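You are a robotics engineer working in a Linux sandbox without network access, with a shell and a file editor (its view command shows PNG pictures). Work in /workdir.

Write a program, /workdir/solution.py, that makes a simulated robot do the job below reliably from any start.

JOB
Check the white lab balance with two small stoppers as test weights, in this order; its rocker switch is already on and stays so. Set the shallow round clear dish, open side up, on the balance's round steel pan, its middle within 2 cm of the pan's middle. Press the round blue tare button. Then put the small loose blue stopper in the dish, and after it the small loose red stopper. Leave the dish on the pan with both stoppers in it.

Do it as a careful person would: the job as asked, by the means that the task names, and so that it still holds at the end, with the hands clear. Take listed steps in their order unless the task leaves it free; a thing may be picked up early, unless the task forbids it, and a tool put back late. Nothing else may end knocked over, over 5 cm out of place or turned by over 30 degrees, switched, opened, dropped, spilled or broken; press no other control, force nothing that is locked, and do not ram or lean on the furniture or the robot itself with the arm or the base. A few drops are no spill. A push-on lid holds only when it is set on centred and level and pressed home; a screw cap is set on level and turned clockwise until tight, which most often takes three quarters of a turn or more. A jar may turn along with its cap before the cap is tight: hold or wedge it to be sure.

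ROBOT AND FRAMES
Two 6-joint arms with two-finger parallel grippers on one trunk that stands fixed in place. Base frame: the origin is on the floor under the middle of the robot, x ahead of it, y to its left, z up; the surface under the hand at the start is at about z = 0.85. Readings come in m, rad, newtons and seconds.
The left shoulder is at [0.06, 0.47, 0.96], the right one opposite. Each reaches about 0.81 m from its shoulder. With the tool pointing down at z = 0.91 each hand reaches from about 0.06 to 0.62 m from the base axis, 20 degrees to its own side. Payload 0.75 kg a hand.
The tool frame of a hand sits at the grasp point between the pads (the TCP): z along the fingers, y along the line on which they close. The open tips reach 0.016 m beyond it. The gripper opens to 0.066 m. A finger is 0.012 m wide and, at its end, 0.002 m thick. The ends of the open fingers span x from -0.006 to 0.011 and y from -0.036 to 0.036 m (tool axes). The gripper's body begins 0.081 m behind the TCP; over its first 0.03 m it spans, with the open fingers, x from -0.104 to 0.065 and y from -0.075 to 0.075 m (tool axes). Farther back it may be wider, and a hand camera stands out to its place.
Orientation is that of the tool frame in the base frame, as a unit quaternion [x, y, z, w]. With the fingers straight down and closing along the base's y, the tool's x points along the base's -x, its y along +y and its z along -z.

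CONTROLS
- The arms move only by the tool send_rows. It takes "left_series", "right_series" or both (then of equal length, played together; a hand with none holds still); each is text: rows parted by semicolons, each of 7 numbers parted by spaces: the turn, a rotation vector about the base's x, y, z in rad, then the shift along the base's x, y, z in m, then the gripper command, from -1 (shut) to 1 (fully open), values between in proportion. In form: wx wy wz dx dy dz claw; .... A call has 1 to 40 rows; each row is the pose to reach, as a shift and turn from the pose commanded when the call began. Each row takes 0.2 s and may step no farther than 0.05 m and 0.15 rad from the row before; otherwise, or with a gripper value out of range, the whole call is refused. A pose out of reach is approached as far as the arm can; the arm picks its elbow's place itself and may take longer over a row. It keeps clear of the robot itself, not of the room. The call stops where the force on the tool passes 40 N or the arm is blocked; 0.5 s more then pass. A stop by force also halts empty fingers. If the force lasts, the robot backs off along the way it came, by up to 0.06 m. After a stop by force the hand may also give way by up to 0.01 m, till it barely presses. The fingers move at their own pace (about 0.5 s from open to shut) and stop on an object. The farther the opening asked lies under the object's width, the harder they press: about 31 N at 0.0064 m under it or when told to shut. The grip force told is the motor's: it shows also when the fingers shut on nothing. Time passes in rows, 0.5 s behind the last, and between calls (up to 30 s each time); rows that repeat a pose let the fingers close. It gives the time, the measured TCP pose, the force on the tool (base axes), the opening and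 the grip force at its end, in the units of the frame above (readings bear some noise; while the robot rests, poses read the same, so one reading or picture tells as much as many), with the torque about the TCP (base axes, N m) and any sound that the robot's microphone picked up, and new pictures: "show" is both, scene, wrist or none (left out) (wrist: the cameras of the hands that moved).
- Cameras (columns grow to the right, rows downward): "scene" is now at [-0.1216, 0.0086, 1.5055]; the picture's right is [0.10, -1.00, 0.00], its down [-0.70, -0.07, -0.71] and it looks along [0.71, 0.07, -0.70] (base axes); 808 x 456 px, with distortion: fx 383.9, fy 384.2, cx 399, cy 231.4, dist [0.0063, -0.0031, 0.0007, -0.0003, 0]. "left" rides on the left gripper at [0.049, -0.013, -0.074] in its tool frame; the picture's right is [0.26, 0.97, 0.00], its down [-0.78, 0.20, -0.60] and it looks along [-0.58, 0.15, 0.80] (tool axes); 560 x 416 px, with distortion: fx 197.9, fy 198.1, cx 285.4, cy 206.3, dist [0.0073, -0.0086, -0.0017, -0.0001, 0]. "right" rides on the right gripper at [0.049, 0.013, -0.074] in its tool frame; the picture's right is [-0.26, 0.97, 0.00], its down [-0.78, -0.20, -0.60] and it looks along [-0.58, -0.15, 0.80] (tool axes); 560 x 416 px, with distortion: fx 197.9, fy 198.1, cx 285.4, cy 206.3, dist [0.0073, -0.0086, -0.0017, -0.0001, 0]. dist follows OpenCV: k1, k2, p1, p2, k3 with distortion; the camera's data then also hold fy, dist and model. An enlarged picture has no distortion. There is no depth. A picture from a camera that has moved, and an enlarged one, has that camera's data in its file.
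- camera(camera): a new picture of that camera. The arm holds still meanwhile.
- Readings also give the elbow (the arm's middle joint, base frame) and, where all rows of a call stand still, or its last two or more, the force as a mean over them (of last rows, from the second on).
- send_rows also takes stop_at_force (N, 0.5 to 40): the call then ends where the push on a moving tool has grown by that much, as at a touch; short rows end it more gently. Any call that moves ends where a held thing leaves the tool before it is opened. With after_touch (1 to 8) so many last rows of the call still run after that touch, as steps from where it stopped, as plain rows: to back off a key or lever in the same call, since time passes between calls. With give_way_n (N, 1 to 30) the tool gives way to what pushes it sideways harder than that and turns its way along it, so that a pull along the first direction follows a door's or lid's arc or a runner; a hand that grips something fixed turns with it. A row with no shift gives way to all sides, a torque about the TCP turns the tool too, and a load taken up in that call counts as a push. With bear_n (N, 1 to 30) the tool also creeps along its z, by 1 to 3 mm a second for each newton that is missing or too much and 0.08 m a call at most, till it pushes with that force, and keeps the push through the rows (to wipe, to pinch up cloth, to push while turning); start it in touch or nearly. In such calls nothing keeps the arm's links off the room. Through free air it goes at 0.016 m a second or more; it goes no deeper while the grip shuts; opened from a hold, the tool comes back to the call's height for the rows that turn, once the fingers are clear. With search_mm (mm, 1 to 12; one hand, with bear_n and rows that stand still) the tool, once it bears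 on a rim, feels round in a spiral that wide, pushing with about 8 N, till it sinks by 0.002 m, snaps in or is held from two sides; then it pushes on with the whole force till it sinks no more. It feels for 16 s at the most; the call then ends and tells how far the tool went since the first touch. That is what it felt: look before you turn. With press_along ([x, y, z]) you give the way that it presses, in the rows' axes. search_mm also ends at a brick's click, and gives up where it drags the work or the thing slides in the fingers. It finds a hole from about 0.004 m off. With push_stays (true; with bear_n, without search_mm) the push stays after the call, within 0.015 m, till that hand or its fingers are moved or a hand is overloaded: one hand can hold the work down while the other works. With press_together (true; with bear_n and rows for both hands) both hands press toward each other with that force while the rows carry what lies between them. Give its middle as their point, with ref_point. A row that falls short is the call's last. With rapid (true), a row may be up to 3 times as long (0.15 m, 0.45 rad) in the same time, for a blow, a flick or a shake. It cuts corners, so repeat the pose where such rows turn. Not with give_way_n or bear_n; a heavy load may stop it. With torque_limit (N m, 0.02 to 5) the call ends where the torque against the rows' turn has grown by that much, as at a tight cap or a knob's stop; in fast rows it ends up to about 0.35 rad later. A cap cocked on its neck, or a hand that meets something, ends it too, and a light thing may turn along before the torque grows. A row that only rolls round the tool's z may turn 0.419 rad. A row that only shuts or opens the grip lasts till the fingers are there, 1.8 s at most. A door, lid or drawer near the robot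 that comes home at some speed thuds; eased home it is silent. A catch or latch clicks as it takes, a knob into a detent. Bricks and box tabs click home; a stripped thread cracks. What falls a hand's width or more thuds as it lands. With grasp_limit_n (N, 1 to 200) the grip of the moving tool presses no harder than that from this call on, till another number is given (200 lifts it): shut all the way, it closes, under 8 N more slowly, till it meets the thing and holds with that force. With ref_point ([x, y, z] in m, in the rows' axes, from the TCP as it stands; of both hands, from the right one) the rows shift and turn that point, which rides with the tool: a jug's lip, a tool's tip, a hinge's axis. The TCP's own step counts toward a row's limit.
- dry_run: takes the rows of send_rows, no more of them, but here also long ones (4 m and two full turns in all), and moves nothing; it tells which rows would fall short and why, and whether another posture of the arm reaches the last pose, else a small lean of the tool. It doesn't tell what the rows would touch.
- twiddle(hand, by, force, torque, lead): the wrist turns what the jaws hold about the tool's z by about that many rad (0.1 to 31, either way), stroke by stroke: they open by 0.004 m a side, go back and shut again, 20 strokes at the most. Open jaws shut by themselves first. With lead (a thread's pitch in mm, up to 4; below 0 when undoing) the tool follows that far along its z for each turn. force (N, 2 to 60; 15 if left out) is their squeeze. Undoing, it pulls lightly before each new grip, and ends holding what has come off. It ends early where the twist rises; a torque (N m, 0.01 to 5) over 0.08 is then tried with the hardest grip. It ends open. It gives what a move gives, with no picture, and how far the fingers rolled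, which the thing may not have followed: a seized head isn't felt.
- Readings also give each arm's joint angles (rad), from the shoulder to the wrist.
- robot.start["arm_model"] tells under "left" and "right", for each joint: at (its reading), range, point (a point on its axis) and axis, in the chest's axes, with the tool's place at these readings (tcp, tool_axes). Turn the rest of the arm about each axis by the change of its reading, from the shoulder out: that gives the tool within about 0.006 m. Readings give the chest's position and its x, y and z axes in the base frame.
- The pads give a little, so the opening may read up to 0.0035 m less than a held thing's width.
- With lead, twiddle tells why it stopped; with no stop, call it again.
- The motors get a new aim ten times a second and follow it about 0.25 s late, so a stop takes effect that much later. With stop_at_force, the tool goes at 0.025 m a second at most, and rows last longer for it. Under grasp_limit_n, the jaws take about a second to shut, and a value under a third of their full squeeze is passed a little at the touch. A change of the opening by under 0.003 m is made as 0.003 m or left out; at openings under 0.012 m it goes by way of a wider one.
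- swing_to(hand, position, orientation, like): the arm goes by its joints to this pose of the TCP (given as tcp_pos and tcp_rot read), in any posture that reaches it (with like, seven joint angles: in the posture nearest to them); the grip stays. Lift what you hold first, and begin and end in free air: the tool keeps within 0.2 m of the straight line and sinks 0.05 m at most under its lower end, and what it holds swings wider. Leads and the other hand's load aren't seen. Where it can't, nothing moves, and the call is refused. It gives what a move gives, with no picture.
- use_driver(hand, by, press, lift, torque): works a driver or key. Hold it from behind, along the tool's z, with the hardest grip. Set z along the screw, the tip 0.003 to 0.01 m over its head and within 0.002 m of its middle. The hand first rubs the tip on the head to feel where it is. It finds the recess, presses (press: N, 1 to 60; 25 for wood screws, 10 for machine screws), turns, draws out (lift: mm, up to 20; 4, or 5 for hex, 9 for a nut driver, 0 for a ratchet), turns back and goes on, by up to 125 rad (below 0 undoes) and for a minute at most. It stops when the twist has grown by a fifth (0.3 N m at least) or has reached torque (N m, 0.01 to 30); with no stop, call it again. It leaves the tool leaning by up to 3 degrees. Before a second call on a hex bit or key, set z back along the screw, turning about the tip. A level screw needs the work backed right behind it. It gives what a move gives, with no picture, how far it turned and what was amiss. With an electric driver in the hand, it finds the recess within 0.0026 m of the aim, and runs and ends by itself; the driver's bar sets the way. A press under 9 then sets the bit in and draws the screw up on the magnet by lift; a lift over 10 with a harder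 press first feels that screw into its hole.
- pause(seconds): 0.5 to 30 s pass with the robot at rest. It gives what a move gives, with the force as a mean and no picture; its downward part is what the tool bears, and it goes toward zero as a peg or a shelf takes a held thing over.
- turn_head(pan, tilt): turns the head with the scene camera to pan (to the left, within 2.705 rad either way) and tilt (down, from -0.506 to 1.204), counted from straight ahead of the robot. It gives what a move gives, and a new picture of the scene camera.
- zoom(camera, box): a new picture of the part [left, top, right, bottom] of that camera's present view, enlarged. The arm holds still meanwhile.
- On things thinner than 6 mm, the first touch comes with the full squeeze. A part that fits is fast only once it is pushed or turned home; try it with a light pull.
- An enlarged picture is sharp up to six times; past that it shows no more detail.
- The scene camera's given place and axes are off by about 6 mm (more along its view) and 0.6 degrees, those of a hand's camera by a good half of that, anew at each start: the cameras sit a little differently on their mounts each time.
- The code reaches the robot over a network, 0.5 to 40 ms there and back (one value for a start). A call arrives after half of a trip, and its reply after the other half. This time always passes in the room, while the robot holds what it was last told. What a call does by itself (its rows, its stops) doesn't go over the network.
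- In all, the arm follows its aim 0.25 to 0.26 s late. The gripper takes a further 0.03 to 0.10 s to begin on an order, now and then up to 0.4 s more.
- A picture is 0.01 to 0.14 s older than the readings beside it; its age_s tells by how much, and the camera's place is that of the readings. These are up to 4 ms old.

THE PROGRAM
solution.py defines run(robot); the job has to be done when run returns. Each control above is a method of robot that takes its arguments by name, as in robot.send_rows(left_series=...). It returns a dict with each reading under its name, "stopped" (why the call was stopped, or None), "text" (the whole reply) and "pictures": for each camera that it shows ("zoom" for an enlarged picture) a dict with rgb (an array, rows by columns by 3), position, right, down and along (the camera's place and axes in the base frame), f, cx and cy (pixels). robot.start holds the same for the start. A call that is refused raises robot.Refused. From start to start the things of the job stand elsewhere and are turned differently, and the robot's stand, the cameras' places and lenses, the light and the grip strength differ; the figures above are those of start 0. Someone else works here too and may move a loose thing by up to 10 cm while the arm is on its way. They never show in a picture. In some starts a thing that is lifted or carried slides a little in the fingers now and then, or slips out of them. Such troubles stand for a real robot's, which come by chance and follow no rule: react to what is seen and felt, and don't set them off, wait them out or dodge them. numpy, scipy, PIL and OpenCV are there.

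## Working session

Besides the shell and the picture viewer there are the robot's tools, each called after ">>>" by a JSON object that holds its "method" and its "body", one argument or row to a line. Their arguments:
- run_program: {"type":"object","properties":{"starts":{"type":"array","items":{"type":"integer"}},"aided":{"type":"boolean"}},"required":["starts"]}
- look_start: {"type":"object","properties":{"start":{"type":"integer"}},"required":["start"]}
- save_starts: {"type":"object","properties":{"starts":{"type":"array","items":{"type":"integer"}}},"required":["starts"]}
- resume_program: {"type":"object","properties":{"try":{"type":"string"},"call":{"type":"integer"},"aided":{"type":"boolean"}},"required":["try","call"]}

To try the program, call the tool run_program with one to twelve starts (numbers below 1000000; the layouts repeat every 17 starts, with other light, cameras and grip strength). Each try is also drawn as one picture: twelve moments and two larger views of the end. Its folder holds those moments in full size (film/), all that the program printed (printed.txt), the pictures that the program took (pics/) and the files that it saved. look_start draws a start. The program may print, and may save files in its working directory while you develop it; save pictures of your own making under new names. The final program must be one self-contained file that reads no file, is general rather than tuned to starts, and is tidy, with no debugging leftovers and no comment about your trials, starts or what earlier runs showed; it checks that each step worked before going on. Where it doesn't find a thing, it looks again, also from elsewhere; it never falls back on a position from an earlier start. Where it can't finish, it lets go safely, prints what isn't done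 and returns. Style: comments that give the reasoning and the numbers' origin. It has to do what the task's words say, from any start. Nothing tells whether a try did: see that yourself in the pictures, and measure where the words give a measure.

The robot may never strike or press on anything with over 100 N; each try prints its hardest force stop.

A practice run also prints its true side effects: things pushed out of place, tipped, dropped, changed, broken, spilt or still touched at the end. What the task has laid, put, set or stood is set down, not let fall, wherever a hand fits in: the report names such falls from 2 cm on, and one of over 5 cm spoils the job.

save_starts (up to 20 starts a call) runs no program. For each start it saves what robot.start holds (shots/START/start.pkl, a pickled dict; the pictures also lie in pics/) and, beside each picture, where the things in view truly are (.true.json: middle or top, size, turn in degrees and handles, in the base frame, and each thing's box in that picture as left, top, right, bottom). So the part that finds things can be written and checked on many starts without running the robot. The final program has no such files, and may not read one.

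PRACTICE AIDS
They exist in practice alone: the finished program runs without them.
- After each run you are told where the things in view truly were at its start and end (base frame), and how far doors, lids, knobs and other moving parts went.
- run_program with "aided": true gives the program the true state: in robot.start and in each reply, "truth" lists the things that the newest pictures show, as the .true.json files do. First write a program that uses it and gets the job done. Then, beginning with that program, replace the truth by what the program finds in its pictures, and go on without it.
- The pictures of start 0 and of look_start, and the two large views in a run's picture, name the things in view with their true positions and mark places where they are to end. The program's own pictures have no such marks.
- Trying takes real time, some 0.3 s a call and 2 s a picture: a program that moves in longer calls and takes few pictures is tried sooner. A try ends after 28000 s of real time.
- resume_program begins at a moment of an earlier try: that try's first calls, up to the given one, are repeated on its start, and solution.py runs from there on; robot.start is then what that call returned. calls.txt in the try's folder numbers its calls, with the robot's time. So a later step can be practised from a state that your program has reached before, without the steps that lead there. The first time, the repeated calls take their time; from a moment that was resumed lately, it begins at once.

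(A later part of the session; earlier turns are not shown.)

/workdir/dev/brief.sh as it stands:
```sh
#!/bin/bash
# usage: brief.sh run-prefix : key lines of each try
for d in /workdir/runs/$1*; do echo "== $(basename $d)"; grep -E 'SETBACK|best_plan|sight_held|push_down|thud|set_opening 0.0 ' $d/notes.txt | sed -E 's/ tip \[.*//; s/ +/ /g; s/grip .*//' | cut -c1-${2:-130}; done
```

>>> {"method": "run_program", "body": {
  "starts": [0,1,4,12],
  "aided": true
}}

```text
start 0: the program ran to its end; ended at 138 s after 106 calls; force stops 0; side effects: none; picture: runs/007_start0/film.png
truly, at the start (base frame, m): petri dish middle [0.322, 0.228, 0.857], turned -3.0 degrees; balance pan top [0.62, 0.31, 0.913], turned -90.0 degrees; balance tare button middle [0.51, 0.276, 0.904], slid to -0.0 (shut 0.0, open 0.002); spare stopper middle [0.459, 0.03, 0.859], turned -105.0 degrees; spare stopper middle [0.305, 0.356, 0.859], turned -23.0 degrees; colorimeter filter dial middle [0.514, -0.466, 0.921], turned to 0.0 degrees (shut 0.0, open 110.0); colorimeter power switch middle [0.479, -0.47, 0.881], turned to -9.0 degrees (shut -9.0, open 9.0); colorimeter read button middle [0.51, -0.411, 0.912], slid to -0.0 (shut 0.0, open 0.002); colorimeter zero button middle [0.51, -0.373, 0.912], slid to -0.0 (shut 0.0, open 0.002); vortex mixer mode dial middle [0.478, -0.597, 0.883], turned to 50.0 degrees (shut 0.0, open 100.0); cream colorimeter middle [0.575, -0.425, 0.88], turned -90.0 degrees; vortex mixer speed dial middle [0.478, -0.652, 0.883], turned to 0.0 degrees (shut 0.0, open 140.0); colorimeter lid middle [0.619, -0.385, 0.96], turned to -0.0 degrees (shut 0.0, open 100.0); vortex mixer cup middle [0.577, -0.625, 0.951], slid to -0.0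 (shut 0.0, open 0.003); vortex mixer middle [0.565, -0.625, 0.893], turned -90.0 degrees; block heater temperature dial middle [0.468, -0.258, 0.883], turned to 0.0 degrees (shut 0.0, open 110.0)
truly, at the end (base frame, m): petri dish middle [0.627, 0.308, 0.92], turned 29.0 degrees; balance pan top [0.621, 0.31, 0.913], turned -90.0 degrees; balance tare button middle [0.51, 0.276, 0.904], slid to -0.0 (shut 0.0, open 0.002); spare stopper middle [0.64, 0.305, 0.926], turned -66.0 degrees; spare stopper middle [0.613, 0.307, 0.926], turned -2.0 degrees; colorimeter filter dial middle [0.514, -0.466, 0.921], turned to 0.0 degrees (shut 0.0, open 110.0); colorimeter power switch middle [0.479, -0.47, 0.881], turned to -9.0 degrees (shut -9.0, open 9.0); colorimeter read button middle [0.51, -0.411, 0.912], slid to -0.0 (shut 0.0, open 0.002); colorimeter zero button middle [0.51, -0.373, 0.912], slid to -0.0 (shut 0.0, open 0.002); vortex mixer mode dial middle [0.478, -0.597, 0.883], turned to 50.0 degrees (shut 0.0, open 100.0); vortex mixer speed dial middle [0.478, -0.652, 0.883], turned to 0.0 degrees (shut 0.0, open 140.0); vortex mixer cup middle [0.577, -0.625, 0.951], slid to -0.0 (shut 0.0, open 0.003); colorimeter lid middle [0.619, -0.385, 0.96], turned to -0.0 degrees (shut 0.0, open 100.0); block heater temperature dial middle [0.468, -0.258, 0.883], turned to 0.0 degrees (shut 0.0, open 110.0); cream colorimeter middle [0.575, -0.425, 0.88], turned -90.0 degrees; tube stopper middle [0.522, -0.744, 0.957], turned -90.0 degrees
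truly, parts that move: balance tare button slides from 0 (shut) to 2 (open) mm: -0 at the start, -0 to 2.5 on the way, -0 at the end; colorimeter filter dial turns from 0 (shut) to 110 (open) degrees: 0 at the start, 0 to 0 on the way, 0 at the end; colorimeter power switch turns from -9 (shut) to 9 (open) degrees: -9 at the start, -9 to -9 on the way, -9 at the end; colorimeter read button slides from 0 (shut) to 2 (open) mm: -0 at the start, -0 to -0 on the way, -0 at the end; colorimeter zero button slides from 0 (shut) to 2 (open) mm: -0 at the start, -0 to -0 on the way, -0 at the end; vortex mixer mode dial turns from 0 (shut) to 100 (open) degrees: 50 at the start, 50 to 50 on the way, 50 at the end; vortex mixer speed dial turns from 0 (shut) to 140 (open) degrees: 0 at the start, 0 to 0 on the way, 0 at the end; colorimeter lid turns from 0 (shut) to 100 (open) degrees: -0 at the start, -0 to -0 on the way, -0 at the end
Done.

start 1: the program ran to its end; ended at 136 s after 103 calls; force stops 0; side effects: none; picture: runs/007_start1/film.png
truly, at the start (base frame, m): petri dish middle [0.292, 0.094, 0.857], turned 90.0 degrees; balance pan top [0.62, 0.26, 0.913], turned -90.0 degrees; balance tare button middle [0.51, 0.226, 0.904], slid to -0.0 (shut 0.0, open 0.002); spare stopper middle [0.439, 0.044, 0.859], turned 41.0 degrees; spare stopper middle [0.435, 0.272, 0.859], turned -101.0 degrees; glass thermometer middle [0.41, -0.005, 0.854], turned 0.0 degrees; hotplate stir dial middle [0.488, -0.055, 0.9], turned to 0.0 degrees (shut 0.0, open 180.0); hotplate heat dial middle [0.488, 0.035, 0.9], turned to 270.0 degrees (shut 270.0, open 0.0); block heater power switch middle [0.478, -0.184, 0.878], turned to -9.0 degrees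 (shut -9.0, open 9.0); block heater timer button middle [0.477, -0.228, 0.878], slid to -0.0 (shut 0.0, open 0.002); balance power switch middle [0.51, 0.195, 0.903], turned to 9.0 degrees (shut -9.0, open 9.0); hotplate middle [0.63, -0.01, 0.9], turned -90.0 degrees; block heater temperature dial middle [0.468, -0.308, 0.883], turned to 0.0 degrees (shut 0.0, open 110.0); lab balance middle [0.585, 0.26, 0.878], turned -90.0 degrees; block heater middle [0.57, -0.25, 0.91], turned -90.0 degrees; balance pan middle [0.62, 0.26, 0.907], turned -90.0 degrees
truly, at the end (base frame, m): petri dish middle [0.618, 0.254, 0.92], turned 115.0 degrees; balance pan top [0.621, 0.26, 0.913], turned -90.0 degrees; balance tare button middle [0.51, 0.226, 0.904], slid to -0.0 (shut 0.0, open 0.002); spare stopper middle [0.635, 0.246, 0.926], turned 21.0 degrees; spare stopper middle [0.605, 0.259, 0.926], turned -114.0 degrees; colorimeter filter dial middle [0.514, -0.516, 0.921], turned to 0.0 degrees (shut 0.0, open 110.0); colorimeter read button middle [0.51, -0.461, 0.912], slid to -0.0 (shut 0.0, open 0.002); colorimeter zero button middle [0.51, -0.423, 0.912], slid to -0.0 (shut 0.0, open 0.002); colorimeter power switch middle [0.479, -0.52, 0.881], turned to -9.0 degrees (shut -9.0, open 9.0); block heater temperature dial middle [0.468, -0.308, 0.883], turned to 0.0 degrees (shut 0.0, open 110.0); vortex mixer mode dial middle [0.478, -0.647, 0.883], turned to 50.0 degrees (shut 0.0, open 100.0); colorimeter lid middle [0.619, -0.435, 0.96], turned to -0.0 degrees (shut 0.0, open 100.0); cream colorimeter middle [0.575, -0.475, 0.88], turned -90.0 degrees; vortex mixer speed dial middle [0.478, -0.702, 0.883], turned to 0.0 degrees (shut 0.0, open 140.0); vortex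 mixer cup middle [0.577, -0.675, 0.951], slid to -0.0 (shut 0.0, open 0.003); block heater timer button middle [0.477, -0.228, 0.878], slid to -0.0 (shut 0.0, open 0.002)
truly, parts that move: balance tare button slides from 0 (shut) to 2 (open) mm: -0 at the start, -0 to 2.5 on the way, -0 at the end; hotplate stir dial turns from 0 (shut) to 180 (open) degrees: 0 at the start, 0 to 0 on the way, 0 at the end; hotplate heat dial turns from 270 (shut) to 0 (open) degrees: 270 at the start, 270 to 270 on the way, 270 at the end; block heater power switch turns from -9 (shut) to 9 (open) degrees: -9 at the start, -9 to -9 on the way, -9 at the end; block heater timer button slides from 0 (shut) to 2 (open) mm: -0 at the start, -0 to -0 on the way, -0 at the end; balance power switch turns from -9 (shut) to 9 (open) degrees: 9 at the start, 9 to 9 on the way, 9 at the end; block heater temperature dial turns from 0 (shut) to 110 (open) degrees: 0 at the start, 0 to 0 on the way, 0 at the end; colorimeter filter dial turns from 0 (shut) to 110 (open) degrees: 0 at the start, 0 to 0 on the way, 0 at the end
Done.

start 4: the program ran to its end; ended at 194 s after 151 calls; force stops 0; side effects: none; picture: runs/007_start4/film.png
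truly, at the start (base frame, m): petri dish middle [0.309, 0.011, 0.857], turned -92.0 degrees; balance pan top [0.62, 0.26, 0.913], turned -90.0 degrees; balance tare button middle [0.51, 0.226, 0.904], slid to -0.0 (shut 0.0, open 0.002); spare stopper middle [0.453, 0.02, 0.859], turned 163.0 degrees; spare stopper middle [0.374, 0.172, 0.859], turned 93.0 degrees; glass thermometer middle [0.41, -0.005, 0.854], turned 0.0 degrees; hotplate stir dial middle [0.488, -0.055, 0.9], turned to 0.0 degrees (shut 0.0, open 180.0); hotplate heat dial middle [0.488, 0.035, 0.9], turned to 270.0 degrees (shut 270.0, open 0.0); balance power switch middle [0.51, 0.195, 0.903], turned to 9.0 degrees (shut -9.0, open 9.0); lab balance middle [0.585, 0.26, 0.878], turned -90.0 degrees; balance pan middle [0.62, 0.26, 0.907], turned -90.0 degrees; block heater power switch middle [0.478, -0.184, 0.878], turned to -9.0 degrees (shut -9.0, open 9.0); block heater timer button middle [0.477, -0.228, 0.878], slid to -0.0 (shut 0.0, open 0.002); hotplate middle [0.63, -0.01, 0.9], turned -90.0 degrees; block heater temperature dial middle [0.468, -0.308, 0.883], turned to 0.0 degrees (shut 0.0, open 110.0); block heater middle [0.57, -0.25, 0.91], turned -90.0 degrees
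truly, at the end (base frame, m): petri dish middle [0.622, 0.262, 0.92], turned -60.0 degrees; balance pan top [0.621, 0.26, 0.913], turned -91.0 degrees; balance tare button middle [0.51, 0.226, 0.904], slid to -0.0 (shut 0.0, open 0.002); spare stopper middle [0.641, 0.256, 0.926], turned 138.0 degrees; spare stopper middle [0.608, 0.263, 0.926], turned 124.0 degrees; colorimeter filter dial middle [0.514, -0.516, 0.921], turned to 0.0 degrees (shut 0.0, open 110.0); colorimeter read button middle [0.51, -0.461, 0.912], slid to -0.0 (shut 0.0, open 0.002); colorimeter zero button middle [0.51, -0.423, 0.912], slid to -0.0 (shut 0.0, open 0.002); colorimeter power switch middle [0.479, -0.52, 0.881], turned to -9.0 degrees (shut -9.0, open 9.0); block heater temperature dial middle [0.468, -0.308, 0.883], turned to 0.0 degrees (shut 0.0, open 110.0); vortex mixer mode dial middle [0.478, -0.647, 0.883], turned to 50.0 degrees (shut 0.0, open 100.0); colorimeter lid middle [0.619, -0.435, 0.96], turned to -0.0 degrees (shut 0.0, open 100.0); cream colorimeter middle [0.575, -0.475, 0.88], turned -90.0 degrees; vortex mixer speed dial middle [0.478, -0.702, 0.883], turned to 0.0 degrees (shut 0.0, open 140.0); vortex mixer cup middle [0.577, -0.675, 0.951], slid to -0.0 (shut 0.0, open 0.003); block heater timer button middle [0.477, -0.228, 0.878], slid to -0.0 (shut 0.0, open 0.002)
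truly, parts that move: balance tare button slides from 0 (shut) to 2 (open) mm: -0 at the start, -0 to 2.5 on the way, -0 at the end; hotplate stir dial turns from 0 (shut) to 180 (open) degrees: 0 at the start, 0 to 0 on the way, 0 at the end; hotplate heat dial turns from 270 (shut) to 0 (open) degrees: 270 at the start, 270 to 270 on the way, 270 at the end; balance power switch turns from -9 (shut) to 9 (open) degrees: 9 at the start, 9 to 9 on the way, 9 at the end; block heater power switch turns from -9 (shut) to 9 (open) degrees: -9 at the start, -9 to -9 on the way, -9 at the end; block heater timer button slides from 0 (shut) to 2 (open) mm: -0 at the start, -0 to -0 on the way, -0 at the end; block heater temperature dial turns from 0 (shut) to 110 (open) degrees: 0 at the start, 0 to 0 on the way, 0 at the end; vortex mixer mode dial turns from 0 (shut) to 100 (open) degrees: 50 at the start, 50 to 50 on the way, 50 at the end
Done.

start 12: the program ran to its end; ended at 179 s after 129 calls; force stops 0; side effects: none; picture: runs/007_start12/film.png
truly, at the start (base frame, m): petri dish middle [0.3, 0.129, 0.857], turned -118.0 degrees; balance pan top [0.62, 0.26, 0.913], turned -90.0 degrees; balance tare button middle [0.51, 0.226, 0.904], slid to -0.0 (shut 0.0, open 0.002); spare stopper middle [0.291, -0.114, 0.859], turned 36.0 degrees; spare stopper middle [0.439, 0.234, 0.859], turned -164.0 degrees; glass thermometer middle [0.41, -0.005, 0.854], turned 0.0 degrees; hotplate stir dial middle [0.488, -0.055, 0.9], turned to 0.0 degrees (shut 0.0, open 180.0); hotplate heat dial middle [0.488, 0.035, 0.9], turned to 270.0 degrees (shut 270.0, open 0.0); block heater power switch middle [0.478, -0.184, 0.878], turned to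 -9.0 degrees (shut -9.0, open 9.0); balance power switch middle [0.51, 0.195, 0.903], turned to 9.0 degrees (shut -9.0, open 9.0); block heater temperature dial middle [0.468, -0.308, 0.883], turned to 0.0 degrees (shut 0.0, open 110.0); hotplate middle [0.63, -0.01, 0.9], turned -90.0 degrees; lab balance middle [0.585, 0.26, 0.878], turned -90.0 degrees; balance pan middle [0.62, 0.26, 0.907], turned -90.0 degrees; block heater middle [0.57, -0.25, 0.91], turned -90.0 degrees
truly, at the end (base frame, m): petri dish middle [0.629, 0.256, 0.92], turned -95.0 degrees; balance pan top [0.621, 0.26, 0.913], turned -90.0 degrees; balance tare button middle [0.51, 0.226, 0.904], slid to -0.0 (shut 0.0, open 0.002); spare stopper middle [0.651, 0.249, 0.926], turned 86.0 degrees; spare stopper middle [0.616, 0.259, 0.926], turned -164.0 degrees; colorimeter filter dial middle [0.514, -0.516, 0.921], turned to 0.0 degrees (shut 0.0, open 110.0); colorimeter read button middle [0.51, -0.461, 0.912], slid to -0.0 (shut 0.0, open 0.002); colorimeter zero button middle [0.51, -0.423, 0.912], slid to -0.0 (shut 0.0, open 0.002); colorimeter power switch middle [0.479, -0.52, 0.881], turned to -9.0 degrees (shut -9.0, open 9.0); block heater temperature dial middle [0.468, -0.308, 0.883], turned to 0.0 degrees (shut 0.0, open 110.0); vortex mixer mode dial middle [0.478, -0.647, 0.883], turned to 50.0 degrees (shut 0.0, open 100.0); colorimeter lid middle [0.619, -0.435, 0.96], turned to -0.0 degrees (shut 0.0, open 100.0); cream colorimeter middle [0.575, -0.475, 0.88], turned -90.0 degrees; vortex mixer speed dial middle [0.478, -0.702, 0.883], turned to 0.0 degrees (shut 0.0, open 140.0); vortex mixer cup middle [0.577, -0.675, 0.951], slid to -0.0 (shut 0.0, open 0.003); vortex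 mixer middle [0.565, -0.675, 0.893], turned -90.0 degrees
truly, parts that move: balance tare button slides from 0 (shut) to 2 (open) mm: -0 at the start, -0 to 2.6 on the way, -0 at the end; hotplate stir dial turns from 0 (shut) to 180 (open) degrees: 0 at the start, 0 to 0 on the way, 0 at the end; hotplate heat dial turns from 270 (shut) to 0 (open) degrees: 270 at the start, 270 to 270 on the way, 270 at the end; block heater power switch turns from -9 (shut) to 9 (open) degrees: -9 at the start, -9 to -9 on the way, -9 at the end; balance power switch turns from -9 (shut) to 9 (open) degrees: 9 at the start, 9 to 9 on the way, 9 at the end; block heater temperature dial turns from 0 (shut) to 110 (open) degrees: 0 at the start, 0 to 0 on the way, 0 at the end; colorimeter power switch turns from -9 (shut) to 9 (open) degrees: -9 at the start, -9 to -9 on the way, -9 at the end; vortex mixer mode dial turns from 0 (shut) to 100 (open) degrees: 50 at the start, 50 to 50 on the way, 50 at the end
Setback: the blue stopper is not where it was
Setback: the blue stopper is not where it was
Done.
```

```bash
cd /workdir; dev/brief.sh 007; grep -B3 -A1 -E 'survey' runs/007_start12/notes.txt | grep -E 'survey|fit_st' | cut -c1-220
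```

```text
== 007_start0
[7 4s] best_plan left gap 0.03 heading -50 lean 20 margin 0.19
[22 24s] set_opening 0.0 w 0.0024 
[24 26s] sight_held_dish [-0.1 39.3 7.3] was [ 2.2 41.6 8.7] n [-0.309 0.012 -0.951] was [-0.341 0.002 -0.94 ]
[28 33s] sight_held_dish [-0.5 39.3 6.8] was [-0.1 39.3 7.3] n [-0.296 0.011 -0.955] was [-0.309 0.012 -0.951]
[31 37s] push_down held back 11.4 
[50 61s] push_down held back 20.0 click
[57 68s] best_plan left gap -0.01 heading -50 lean 20 margin 0.43
[57 68s] best_plan right gap -0.01 heading 50 lean 20 margin 0.27
[65 81s] set_opening 0.0 w 0.0129 
[66 83s] best_plan left gap 0.012 heading -10 lean 21 margin 0.47
[74 96s] push_down held back 3.2 
[82 106s] best_plan left gap 0.05 heading -30 lean 20 margin 0.19
[91 117s] set_opening 0.0 w 0.0129 
[92 118s] best_plan left gap 0.012 heading -10 lean 20 margin 0.59
[99 129s] push_down held back 3.6 
== 007_start1
[7 7s] best_plan left gap 0.05 heading -50 lean 20 margin 0.29
[19 24s] set_opening 0.0 w 0.0017 
[21 26s] sight_held_dish [ 5.3 -40.6 8.6] was [ 3.2 -44.1 9.3] n [-0.324 0.007 -0.946] was [-0.355 -0.005 -0.935]
[25 33s] sight_held_dish [ 4.1 -40.4 6.4] was [ 5.3 -40.6 8.6] n [-0.278 -0.006 -0.961] was [-0.324 0.007 -0.946]
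[28 37s] push_down held back 15.0 
[45 59s] push_down held back 21.8 click
[52 67s] best_plan left gap 0.012 heading 0 lean 25 margin 0.41
[60 79s] set_opening 0.0 w 0.0127 
[61 81s] best_plan left gap 0.012 heading -20 lean 25 margin 0.41
[69 94s] push_down held back 4.4 
[77 103s] best_plan left gap 0.016 heading -30 lean 20 margin 0.34
[87 115s] set_opening 0.0 w 0.0127 
[88 117s] best_plan left gap 0.016 heading -41 lean 20 margin 0.44
[96 127s] push_down held back 6.6 
== 007_start12
[7 7s] best_plan left gap 0.05 heading -50 lean 20 margin 0.25
[23 28s] set_opening 0.0 w 0.0019 
[25 30s] sight_held_dish [ 5.5 -40.2 6.6] was [ 2.1 -42.8 9.1] n [-0.306 -0.001 -0.952] was [-0.342 0.002 -0.94 ]
[29 36s] sight_held_dish [ 5.1 -40.2 6.1] was [ 5.5 -40.2 6.6] n [-0.268 -0.008 -0.963] was [-0.306 -0.001 -0.952]
[32 40s] push_down held back 9.0 
[51 65s] push_down held back 23.7 click
[58 72s] best_plan left gap 0.03 heading -70 lean 20 margin 0.28
[68 89s] best_plan left gap 0.03 heading -70 lean 20 margin 0.28
[78 105s] best_plan left gap 0.03 heading -70 lean 20 margin 0.28
[88 121s] set_opening 0.0 w 0.0127 
[89 122s] best_plan left gap 0.012 heading -21 lean 20 margin 0.37
[96 136s] push_down held back 1.9 
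[98 138s] push_down held back 7.7 
[106 147s] best_plan left gap 0.016 heading -20 lean 25 margin 0.19
[113 158s] set_opening 0.0 w 0.0127 
[114 160s] best_plan left gap 0.016 heading -20 lean 26 margin 0.55
[122 170s] push_down held back 3.8 
== 007_start4
[7 7s] best_plan left gap 0.03 heading -60 lean 20 margin 0.43
[21 26s] set_opening 0.0 w 0.0035 
[23 27s] sight_held_dish [ 3.7 -40. 6.6] was [ -1.2 -41.2 9.1] n [-0.307 0.009 -0.952] was [-0.336 0.004 -0.942]
[27 35s] sight_held_dish [ 3.4 -40.5 4. ] was [ 3.7 -40. 6.6] n [-0.243 -0.039 -0.969] was [-0.307 0.009 -0.952]
[30 40s] push_down held back 11.8 
[49 64s] push_down held back 18.2 click
[56 71s] best_plan left gap 0.0 heading 0 lean 25 margin 0.35
[56 71s] best_plan right gap 0.0 heading 0 lean 25 margin 0.15
[66 85s] set_opening 0.0 w 0.0129 
[67 87s] best_plan left gap 0.012 heading -20 lean 25 margin 0.42
[75 100s] push_down held back 2.9 
[77 102s] push_down held back 7.0 
[85 111s] best_plan left gap 0.016 heading -20 lean 20 margin 0.39
[92 121s] set_opening 0.0 w 0.0037 
[94 123s] sight_held_dish [ 0.9 39.9 6.6] was [ 0.3 42.3 10.2] n [-0.308 -0.009 -0.951] was [-0.352 -0.002 -0.936]
[96 124s] sight_held_dish [ 0.9 39.7 5.9] was [ 0.9 39.9 6.6] n [-0.311 0.002 -0.951] was [-0.308 -0.009 -0.951]
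[99 128s] push_down held back 9.5 
[118 152s] push_down held back 21.2 click
[125 159s] best_plan left gap 0.03 heading -40 lean 20 margin 0.23
[136 173s] set_opening 0.0 w 0.0129 
[137 175s] best_plan left gap 0.012 heading -10 lean 20 margin 0.51
[144 185s] push_down held back 4.5 
[7 7s] survey bal [0.5111 0.2267] dish [0.3012 0.1294 0.8625] {'blue': (array([ 0.2916, -0.1141,  0.863 ]), 0.13, False), 'red': (array([0.4411, 0.2349, 0.863 ]), 0.15, False)}
[40 49s] survey bal [0.511  0.2268] dish [0.6261 0.2587 0.9255] {'blue': (array([ 0.2915, -0.1141,  0.863 ]), 0.12, False), 'red': (array([0.4411, 0.235 , 0.863 ]), 0.18, False)}
[58 72s] survey bal [0.511  0.2268] dish [0.6261 0.2587 0.9255] {'blue': (array([ 0.2915, -0.1139,  0.863 ]), 0.16, False), 'red': (array([0.4411, 0.235 , 0.863 ]), 0.17, False)}
[68 89s] survey bal [0.5111 0.2268] dish [0.6262 0.2587 0.9255] {'blue': (array([ 0.2917, -0.114 ,  0.863 ]), 0.13, False), 'red': (array([0.4412, 0.2349, 0.863 ]), 0.15, False)}
[78 105s] survey bal [0.511  0.2268] dish [0.6262 0.2588 0.9255] {'blue': (array([ 0.2915, -0.1141,  0.863 ]), 0.12, False), 'red': (array([0.4412, 0.235 , 0.863 ]), 0.2, False)}
[106 147s] survey bal [0.5111 0.2268] dish [0.6317 0.2562 0.9255] {'blue': (array([0.6574, 0.2504, 0.926 ]), 0.09, False), 'red': (array([0.4411, 0.235 , 0.863 ]), 0.17, False)}
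[130 179s] survey bal [0.5111 0.2268] dish [0.6314 0.2563 0.9255] {'blue': (array([0.6571, 0.2504, 0.926 ]), 0.09, False), 'red': (array([0.6222, 0.2612, 0.926 ]), 0.09, False)}
```

```bash
cd /workdir; ls; ls dev src; wc -l src/*; cat src/1_geometry.py
```

```text
dev
pics
runs
shots
solution.py
src
start0
dev:
base.py
brief.sh
build.sh
cal.py
fingers.py
hook.py
kin.py
lag.py
lib.py
mont.py
pics.py
pnp.py
show.py

src:
1_geometry.py
2_vision.py
3_arm.py
4_scene.py
5_job.py
  128 src/1_geometry.py
  339 src/2_vision.py
  258 src/3_arm.py
  184 src/4_scene.py
  312 src/5_job.py
 1221 total
"""Check the lab balance: dish on the pan, tare, blue stopper in, red stopper in.

The head camera surveys the bench before every step; what it sees decides the next
step, so a thing that was moved or has slipped is simply fetched again. The arms are
soft and their readings are off by degrees, so every grip, press and setting down is
steered by the hand's own camera, against things of known size.

Units: metres, radians, newtons. A pose is a 4 x 4 matrix in the base frame.
"""
import functools
import itertools
import math
from dataclasses import dataclass

import cv2
import numpy as np
from scipy import ndimage
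from scipy.spatial.transform import Rotation

# ---------------------------------------------------------------- sizes of the things

BENCH = 0.85                # height of the work surface, from the robot's description

# The dish is 88 mm wide and 14 mm high. What shows of it is a dark line 1 mm under the
# rim, in the middle of the wall; here that line counts as the rim.
DISH_RADIUS, DISH_HEIGHT, DISH_FLOOR = 0.0428, 0.013, 0.0035

# A stopper is 19 mm long: a 14 mm head with rounded edges on a 9 mm plug. The list
# gives (height, radius) of its outline's corners, from the middle of the head.
STOPPER_OUTLINE = [(0.006, 0.0063), (0.0051, 0.00715), (-0.0051, 0.00715),
                   (-0.006, 0.0063), (-0.0132, 0.0045)]
STOPPER_RADIUS = 0.007

# The balance in its own frame: origin on its top face under the tare button's middle,
# x to its back, y to its left. Rectangles are (x from, x to, y from, y to), measured
# on enlarged pictures of it.
BALANCE_TOP = BENCH + 0.052
BODY = (-0.035, 0.185, -0.056, 0.124)
PANEL = (-0.028, 0.039, -0.051, 0.119)
DISPLAY = (-0.0135, 0.0225, 0.020, 0.112)
BUTTON_TOP = np.array([0.0, 0.0, 0.005])
PAN_TOP = np.array([0.110, 0.034, 0.011])
PAN_RADIUS = 0.058

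UP = np.array([0.0, 0.0, 1.0])


class Setback(Exception):
    """A step did not work out; the next survey shows how to go on."""


# ---------------------------------------------------------------- geometry

def turn(vector):
    """Rotation matrix of a rotation vector."""
    return cv2.Rodrigues(np.asarray(vector, float))[0]


def turn_between(start, end):
    """Rotation vector that takes the rotation of one pose to that of another."""
    return Rotation.from_matrix(end[:3, :3] @ start[:3, :3].T).as_rotvec()


def righting(normal):
    """Rotation vector that takes this direction to the vertical."""
    return unit(np.cross(normal, UP)) * math.acos(min(1.0, normal[2]))


def make_pose(position, rotation=np.eye(3)):
    pose = np.eye(4)
    pose[:3, :3], pose[:3, 3] = rotation, position
    return pose


def nudged(pose, shift, spin=(0.0, 0.0, 0.0)):
    """The pose shifted, and turned about its own origin, both in base axes."""
    return make_pose(pose[:3, 3] + shift, turn(spin) @ pose[:3, :3])


def place(pose, points):
    """Points given in a pose's frame, in the base frame."""
    return np.asarray(points) @ pose[:3, :3].T + pose[:3, 3]


def local(pose, points):
    """Points given in the base frame, in a pose's frame."""
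    return (np.asarray(points) - pose[:3, 3]) @ pose[:3, :3]


def unit(vectors):
    return vectors / np.maximum(np.linalg.norm(vectors, axis=-1, keepdims=True), 1e-12)


def flat_distance(a, b):
    return float(np.linalg.norm(np.subtract(a[:2], b[:2])))


def circle(count):
    """Unit vectors round the z axis."""
    angles = np.arange(count) * 2 * math.pi / count
    return np.stack([np.cos(angles), np.sin(angles), np.zeros(count)], axis=1)


def around(point, radius):
    """Points that enclose a level disc."""
    return point + radius * circle(12)


def within(rectangle, points, margin=0.0):
    x0, x1, y0, y1 = rectangle
    x, y = points[..., 0], points[..., 1]
    return (x > x0 - margin) & (x < x1 + margin) & (y > y0 - margin) & (y < y1 + margin)


def corners(rectangle):
    """A rectangle's corners, anticlockwise from above, the first one repeated."""
    x0, x1, y0, y1 = rectangle
    return np.array([[x0, y0, 0], [x1, y0, 0], [x1, y1, 0], [x0, y1, 0], [x0, y0, 0]], float)


def along_lines(lines, count):
    """Points and directions along the sides of polylines, clear of their corners."""
    parts = np.linspace(0.12, 0.88, count)[:, None]
    sides = [(a, b) for line in lines for a, b in zip(line[:-1], line[1:])]
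    return (np.vstack([a + parts * (b - a) for a, b in sides]),
            np.vstack([np.tile(unit(b - a), (count, 1)) for a, b in sides]))
```

```bash
cd /workdir; cat src/2_vision.py
```

```text
# ---------------------------------------------------------------- pictures

class View:
    """A picture with its camera's pose (x right, y down, z along the view)."""

    def __init__(self, picture):
        self.rgb = picture['rgb']
        self.focal = np.array([picture['f'], picture.get('fy', picture['f'])])
        self.centre = np.array([picture['cx'], picture['cy']])
        if 'dist' in picture:
            lens = np.eye(3)
            lens[:2, :2], lens[:2, 2] = np.diag(self.focal), self.centre
            self.rgb = cv2.undistort(self.rgb, lens, np.asarray(picture['dist'], float))
        axes = np.column_stack([picture[name] for name in ('right', 'down', 'along')])
        self.pose = make_pose(picture['position'], axes)
        self.size = np.array(self.rgb.shape[1::-1])
        # In log brightness an edge has the same contrast in any light; the 12 grey
        # levels added keep the grain of black areas from counting.
        self.light = np.log(self.rgb.astype(np.float32).mean(axis=2) + 12)
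        self.clear = np.ones_like(self.light)       # 0 where the robot's fingers are

    @property
    def origin(self):
        return self.pose[:3, 3]

    def project(self, points):
        seen = local(self.pose, points)
        return seen[..., :2] / np.maximum(seen[..., 2:], 1e-4) * self.focal + self.centre

    def scale(self, points):
        """Pixels per metre at these points."""
        return self.focal[0] / np.maximum(local(self.pose, points)[..., 2], 0.01)

    def ray(self, pixels):
        flat = (np.asarray(pixels, float) - self.centre) / self.focal
        return unit(flat @ self.pose[:3, :2].T + self.pose[:3, 2])

    def on_level(self, pixels, height):
        ray = self.ray(pixels)
        return self.origin + ray * (height - self.origin[2]) / np.minimum(ray[..., 2:], -1e-3)

    def shows(self, pixels):
        return sample(self.clear, pixels, outside='constant') > 0.99

    def hide(self, points):
        """Rule out the part of the picture that the hull of these points covers."""
        pixels = np.clip(self.project(points), -5000, 5000).astype(np.int32)
        cv2.fillConvexPoly(self.clear, cv2.convexHull(pixels), 0.0)


def enlarge(robot, camera, whole, points):
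    """A new picture of the part of a camera's whole view that holds these points."""
    pixels = np.clip(whole.project(points), 0, whole.size)
    low, high = pixels.min(axis=0), pixels.max(axis=0)
    half = whole.size / 2 * np.clip(((high - low) / whole.size).max(), 1 / 6, 1)    # sharp up to 6 times
    middle = np.clip((low + high) / 2, half, whole.size - half)
    box = [round(value) for value in (*(middle - half), *(middle + half))]
    return View(robot.zoom(camera=camera, box=box)['pictures']['zoom'])


def sample(image, pixels, outside='nearest'):
    return ndimage.map_coordinates(image, [pixels[..., 1], pixels[..., 0]], order=1, mode=outside)


def step_strength(profiles):
    """Rise of brightness across an edge; the profiles have two samples per grain."""
    return ndimage.gaussian_filter1d(profiles, 2.0, axis=-1, order=1) * 5


def line_strength(profiles):
    """How much darker a thin line is than both its sides, 3 grains away."""
    smooth = ndimage.gaussian_filter1d(profiles, 1.4, axis=-1)
    return np.minimum(np.roll(smooth, 6, axis=-1), np.roll(smooth, -6, axis=-1)) - smooth


def across(view, points, directions):
    """Pixels of an outline, and its normals to the left of its run as seen."""
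    pixels = view.project(points)
    run = unit(view.project(points + 1e-4 * directions) - pixels)
    return pixels, np.stack([run[:, 1], -run[:, 0]], axis=1)


def fit_outline(view, outline, guess, spread, strength, least, reaches):
    """Move a rigid outline onto the edges that a picture shows near it.

    spread holds how far the guess may be off (three shifts, three turns). reaches are
    the grains searched to either side, round by round; a grain is a pixel, or half a
    millimetre where that is more. Returns the pose and the share of the outline's
    visible points that lie on an edge stronger than `least`.
    """
    points, directions = outline
    change = np.zeros(6)
    for reach in reaches:
        pose = nudged(guess, change[:3], change[3:])
        pixels, normals = across(view, place(pose, points), directions @ pose[:3, :3].T)
        grains = np.maximum(1.0, 0.0005 * view.scale(place(pose, points)))[:, None]
        steps = np.arange(-reach - 3, reach + 3.01, 0.5)
        probes = pixels[:, None] + steps[:, None] * (grains * normals)[:, None]
        sideways = normals[:, None, ::-1] * [1, -1]
        profiles = np.mean([sample(view.light, probes + k * sideways) for k in (-1, 0, 1)], axis=0)
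        response = strength(profiles)[:, 6:-6]
        visible = view.shows(pixels + 2 * normals) & view.shows(pixels - 2 * normals)
        found = visible & (response.max(axis=1) > least)
        if found.sum() < 0.2 * len(points):
            return guess, 0.0
        edges = (pixels + steps[6:-6][response.argmax(axis=1), None] * grains * normals)[found]

        def misses(trial):
            moved = place(nudged(guess, trial[:3], trial[3:]), points[found])
            return ((view.project(moved) - edges) * (normals / grains)[found]).sum(axis=1)

        for _ in range(5):
            # Gauss-Newton with Cauchy weights, so that stray edges lose their say.
            miss = misses(change)
            slopes = np.stack([misses(change + d) - miss for d in np.eye(6) * 1e-5], axis=1) / 1e-5
            weighted = slopes.T / (1 + (miss / max(0.7, reach / 4)) ** 2)
            prior = 1 / np.square(spread)
            change -= np.linalg.solve(weighted @ slopes + np.diag(prior), weighted @ miss + prior * change)
    share = (np.abs(misses(change)) < 1.5).sum() / visible.sum()
    return nudged(guess, change[:3], change[3:]), share


def colour_blobs(view, colour):
    """Outlines (pixels) of the patches of strong blue or red.

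    The ratio is about 0.55 on stoppers and button, and under 0.25 on the bench, its
    wooden edge and the balance's dark panel, in any light.
    """
    red, green, blue = cv2.GaussianBlur(view.rgb.astype(np.float32), (0, 0), 0.8).transpose(2, 0, 1)
    strong, weak = (blue, red) if colour == 'blue' else (red, green)
    excess = strong - weak
    mask = (excess / (strong + weak + 12) > 0.34).astype(np.uint8)
    outlines, _ = cv2.findContours(mask, cv2.RETR_EXTERNAL, cv2.CHAIN_APPROX_NONE)
    blobs = []
    for outline in outlines:
        if len(outline) >= 16:
            # A threshold moves with the light; the steepest fall of colour does not.
            pixels = outline[:, 0].astype(float)
            outward = unit(pixels - pixels.mean(axis=0))
            steps = np.arange(-4.5, 7.51, 0.125) * max(1.0, len(pixels) / 140)
            profiles = sample(excess, pixels[:, None] + steps[:, None] * outward[:, None])
            slopes = ndimage.gaussian_filter1d(profiles, 5.0, order=1)[:, 24:-24]
            shifts = ndimage.median_filter(steps[24:-24][slopes.argmin(axis=1)], 5, mode='wrap')
            blobs.append((pixels + shifts[:, None] * outward).astype(np.float32))
    return blobs


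def blob_middle(blob):
    moments = cv2.moments(cv2.convexHull(blob))
    return np.array([moments['m10'], moments['m01']]) / max(moments['m00'], 1e-6)


def blob_width(view, blob, point):
    """Diameter of a ball at this point that would cover as many pixels."""
    offset = local(view.pose, point)
    slant = offset[2] / np.linalg.norm(offset)
    area = cv2.contourArea(blob)
    return 2 * math.sqrt(max(area * slant, 0.0) / math.pi) * offset[2] / view.focal[0]


# ---------------------------------------------------------------- the balance

# Both rectangles run so that their bright side lies to the left.
BALANCE_EDGES = along_lines([corners(DISPLAY), corners(PANEL)[::-1]], 16)


def balance_pattern():
    """Spots on the balance's top, and whether each is light: display, panel, white body."""
    x, y = np.meshgrid(np.arange(PANEL[0] + 0.003, PANEL[1] + 0.014, 0.005),
                       np.arange(PANEL[2] + 0.004, PANEL[3] - 0.002, 0.008))
    spots = np.stack([x.ravel(), y.ravel(), np.zeros(x.size)], axis=1)
    return spots, (within(DISPLAY, spots) | ~within(PANEL, spots)).astype(float)


def find_balance(view, headings, doubt):
    """Pose of the balance, or None.

    Each blue patch of the right size is tried as the tare button, with the pattern of
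    panel and display laid round it at the given headings. doubt is how far the
    camera's own pose may be off (shift, turn).
    """
    spots, lightness = balance_pattern()
    best, best_match = None, 0.5
    for blob in colour_blobs(view, 'blue'):
        button = view.on_level(blob_middle(blob), BALANCE_TOP + BUTTON_TOP[2] / 2)
        if not 0.010 < blob_width(view, blob, button) < 0.023:
            continue
        leans = (-doubt[1], 0.0, doubt[1]) if doubt[1] > 0.03 else (0.0,)
        ranges = (-doubt[0], 0.0, doubt[0]) if doubt[1] > 0.03 else (0.0,)
        for heading, roll, pitch, farther in itertools.product(headings, leans, leans, ranges):
            pose = make_pose(button - BUTTON_TOP / 2 + farther * unit(button - view.origin),
                             turn([roll, pitch, 0.0]) @ turn(heading * UP))
            pixels = view.project(place(pose, spots))
            seen = view.shows(pixels)
            if seen.mean() < 0.5 or np.ptp(lightness[seen]) == 0:
                continue
            light = sample(view.light, pixels[seen])
            match = np.corrcoef(light, lightness[seen])[0, 1] if np.ptp(light) > 0 else 0.0
            if match > best_match:
                best, best_match = pose, match
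    if best is None:
        return None
    reach = min(12, 0.006 * view.scale(best[:3, 3]))        # 6 mm
    pose, share = fit_outline(view, BALANCE_EDGES, best, [doubt[0]] * 3 + [doubt[1]] * 2 + [0.1],
                              step_strength, 0.15, (round(reach), round(reach / 2), 2, 2))
    return pose if share > 0.6 else None


# ---------------------------------------------------------------- the dish

DISH_RIM = (DISH_RADIUS * circle(120), np.cross(UP, circle(120)))


def likely_rims(view, guess, extent):
    """The three best places for the rim, in the guess's plane and within `extent` of it."""
    cell = 0.001
    rim = round(DISH_RADIUS / cell)
    half = round(extent / cell)
    steps = np.arange(-half - rim, half + rim + 1) * cell
    grid = place(guess, np.stack(np.broadcast_arrays(steps[:, None], steps, 0.0), axis=-1))
    pixels = view.project(grid)
    blur = max(0.7, 0.3 * cell * view.scale(guess[:3, 3]))
    flat = sample(cv2.GaussianBlur(view.light, (0, 0), blur), pixels)
    lines = cv2.morphologyEx(flat, cv2.MORPH_BLACKHAT, np.ones((5, 5), np.uint8))
    # In its own plane the rim is a circle of known size. Each point of it votes with
    # its darkness, capped so that a few black marks cannot outvote a whole faint ring,
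    # less that of the ground 5 mm inside, so that busy areas score nothing.
    lines = np.minimum(cv2.dilate(lines, np.ones((2, 2), np.uint8)), 0.2) * view.shows(pixels)
    kernel = np.zeros((2 * rim + 1, 2 * rim + 1), np.float32)
    for radius, sign in ((rim, 1), (rim - 5, -1)):
        np.add.at(kernel, tuple(np.round(rim + radius * circle(360)[:, :2]).astype(int).T), sign / 360)
    votes = cv2.filter2D(lines.astype(np.float32), -1, kernel)[rim:-rim, rim:-rim]
    for _ in range(3):
        row, column = np.unravel_index(votes.argmax(), votes.shape)
        yield make_pose(grid[row + rim, column + rim], guess[:3, :3])
        cv2.circle(votes, (int(column), int(row)), 4, -1.0, -1)


def find_dish(view, guesses, extent, doubt):
    """Pose of the middle of the dish's rim, or None. The likeliest guesses come first."""
    spread = [doubt[0]] * 3 + [doubt[1]] * 2 + [0.001]
    best, best_share = None, 0.6
    for guess in guesses:
        for start in likely_rims(view, guess, extent):
            pose, share = fit_outline(view, DISH_RIM, start, spread, line_strength, 0.06, (5, 3, 2, 2))
            if share > best_share:
                best, best_share = pose, share
        if best_share > 0.8:
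            break
    return best


# ---------------------------------------------------------------- the stoppers

STOPPER_POINTS = np.vstack([radius * circle(32) + height * UP for height, radius in STOPPER_OUTLINE])


@dataclass
class Stopper:
    pose: np.ndarray        # origin in the middle of the head, z from plug to head
    misfit: float           # how far the seen outline is from the model's, in metres

    @property
    def lying(self):
        return abs(self.pose[2, 2]) < 0.5

    @property
    def depth(self):
        """How far its lowest point is under the middle of its head."""
        return -(STOPPER_POINTS @ self.pose[2, :3]).min()


def fit_stopper(view, blob, near):
    """The stopper whose outline is this patch; its size tells how far away it is.

    Outlines are compared by their extent in 24 directions. It is tried standing,
    upside down, and lying at eight headings.
    """
    directions = circle(24)[:, :2].T
    extent = (blob @ directions).max(axis=0)

    def fit(rotation, may_spin):
        def posed(trial):
            return make_pose(near + trial[:3], turn(trial[3] * may_spin * UP) @ rotation)

        def misses(trial):
            return (view.project(place(posed(trial), STOPPER_POINTS)) @ directions).max(axis=0) - extent

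        change = np.zeros(4)
        for _ in range(6):
            miss = misses(change)
            slopes = np.stack([misses(change + d) - miss for d in np.eye(4) * 1e-5], axis=1) / 1e-5
            weighted = slopes.T / (1 + np.abs(miss))
            step = np.linalg.solve(weighted @ slopes + np.diag([1, 1, 1, 10]), weighted @ miss)
            change -= np.clip(step, [-0.05, -0.05, -0.05, -0.3], [0.05, 0.05, 0.05, 0.3])
        return Stopper(posed(change), np.abs(misses(change)).mean() / view.scale(near))

    standing = fit(np.eye(3), False)
    if standing.misfit < 0.00015:
        return standing
    others = [fit(turn([math.pi, 0, 0]), False)]
    others += [fit(turn(k * math.pi / 4 * UP) @ turn([0, math.pi / 2, 0]), True) for k in range(8)]
    other = min(others, key=lambda stopper: stopper.misfit)
    return other if other.misfit < 0.6 * standing.misfit else standing


# ---------------------------------------------------------------- the fingers

# In the tool's frame, with y counted outwards from the pad; measured in the hand
# cameras' pictures. The tip's middle lies 3 mm to the camera's side of the TCP.
TIP = np.array([0.003, 0.0, 0.016])
FINGER_EDGES = [[(0.0135, 0.0132, -0.012), (0.0078, 0.001, 0.016)],
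                [(0.0078, 0.0, 0.016), (-0.0021, 0.0, 0.016), (-0.015, 0.0035, -0.02)]]
# Two convex pieces that enclose a finger: its pointed end, and its root.
FINGER_PIECES = [[(0.0085, -0.0005, 0.0167), (-0.003, -0.0005, 0.0167), (0.0085, 0.0018, 0.0167),
                  (0.019, 0.002, -0.035), (0.019, 0.0245, -0.035), (-0.02, 0.002, -0.035), (-0.02, 0.0245, -0.035)],
                 [(x, y, z) for x, z in ((0.017, -0.03), (0.028, -0.06), (-0.04, -0.06), (-0.02, -0.03))
                  for y in (0.002, 0.029)]]


def on_finger(points, side, opening):
    return (np.asarray(points) + [0, opening / 2, 0]) * [1, side, 1]


def find_fingers(view, tool, opening):
    """Where the open fingers appear to be, as a shift from the tool's pose, or None."""
    lines = [on_finger(line, side, opening)[::-side] for side in (-1, 1) for line in FINGER_EDGES]
    points, directions = outline = along_lines(lines, 12)
    # The camera sits up to 8 mm off its place: try all shifts for dark-against-light edges.
    shifts = np.array(list(itertools.product(np.arange(-0.009, 0.0091, 0.001), repeat=3)))
    _, normals = across(view, place(tool, points), directions @ tool[:3, :3].T)
    pixels = view.project(place(tool, points) + shifts[:, None])
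    gap = 0.0008 * view.focal[0] / 0.1
    contrast = sample(view.light, pixels + gap * normals) - sample(view.light, pixels - gap * normals)
    guess = nudged(tool, shifts[np.minimum(contrast, 0.6).mean(axis=1).argmax()])
    pose, share = fit_outline(view, outline, guess, [0.004] * 3 + [1e-5] * 3, step_strength, 0.2, (5, 3, 2))
    return local(tool, pose[:3, 3]) if share > 0.6 else None
```

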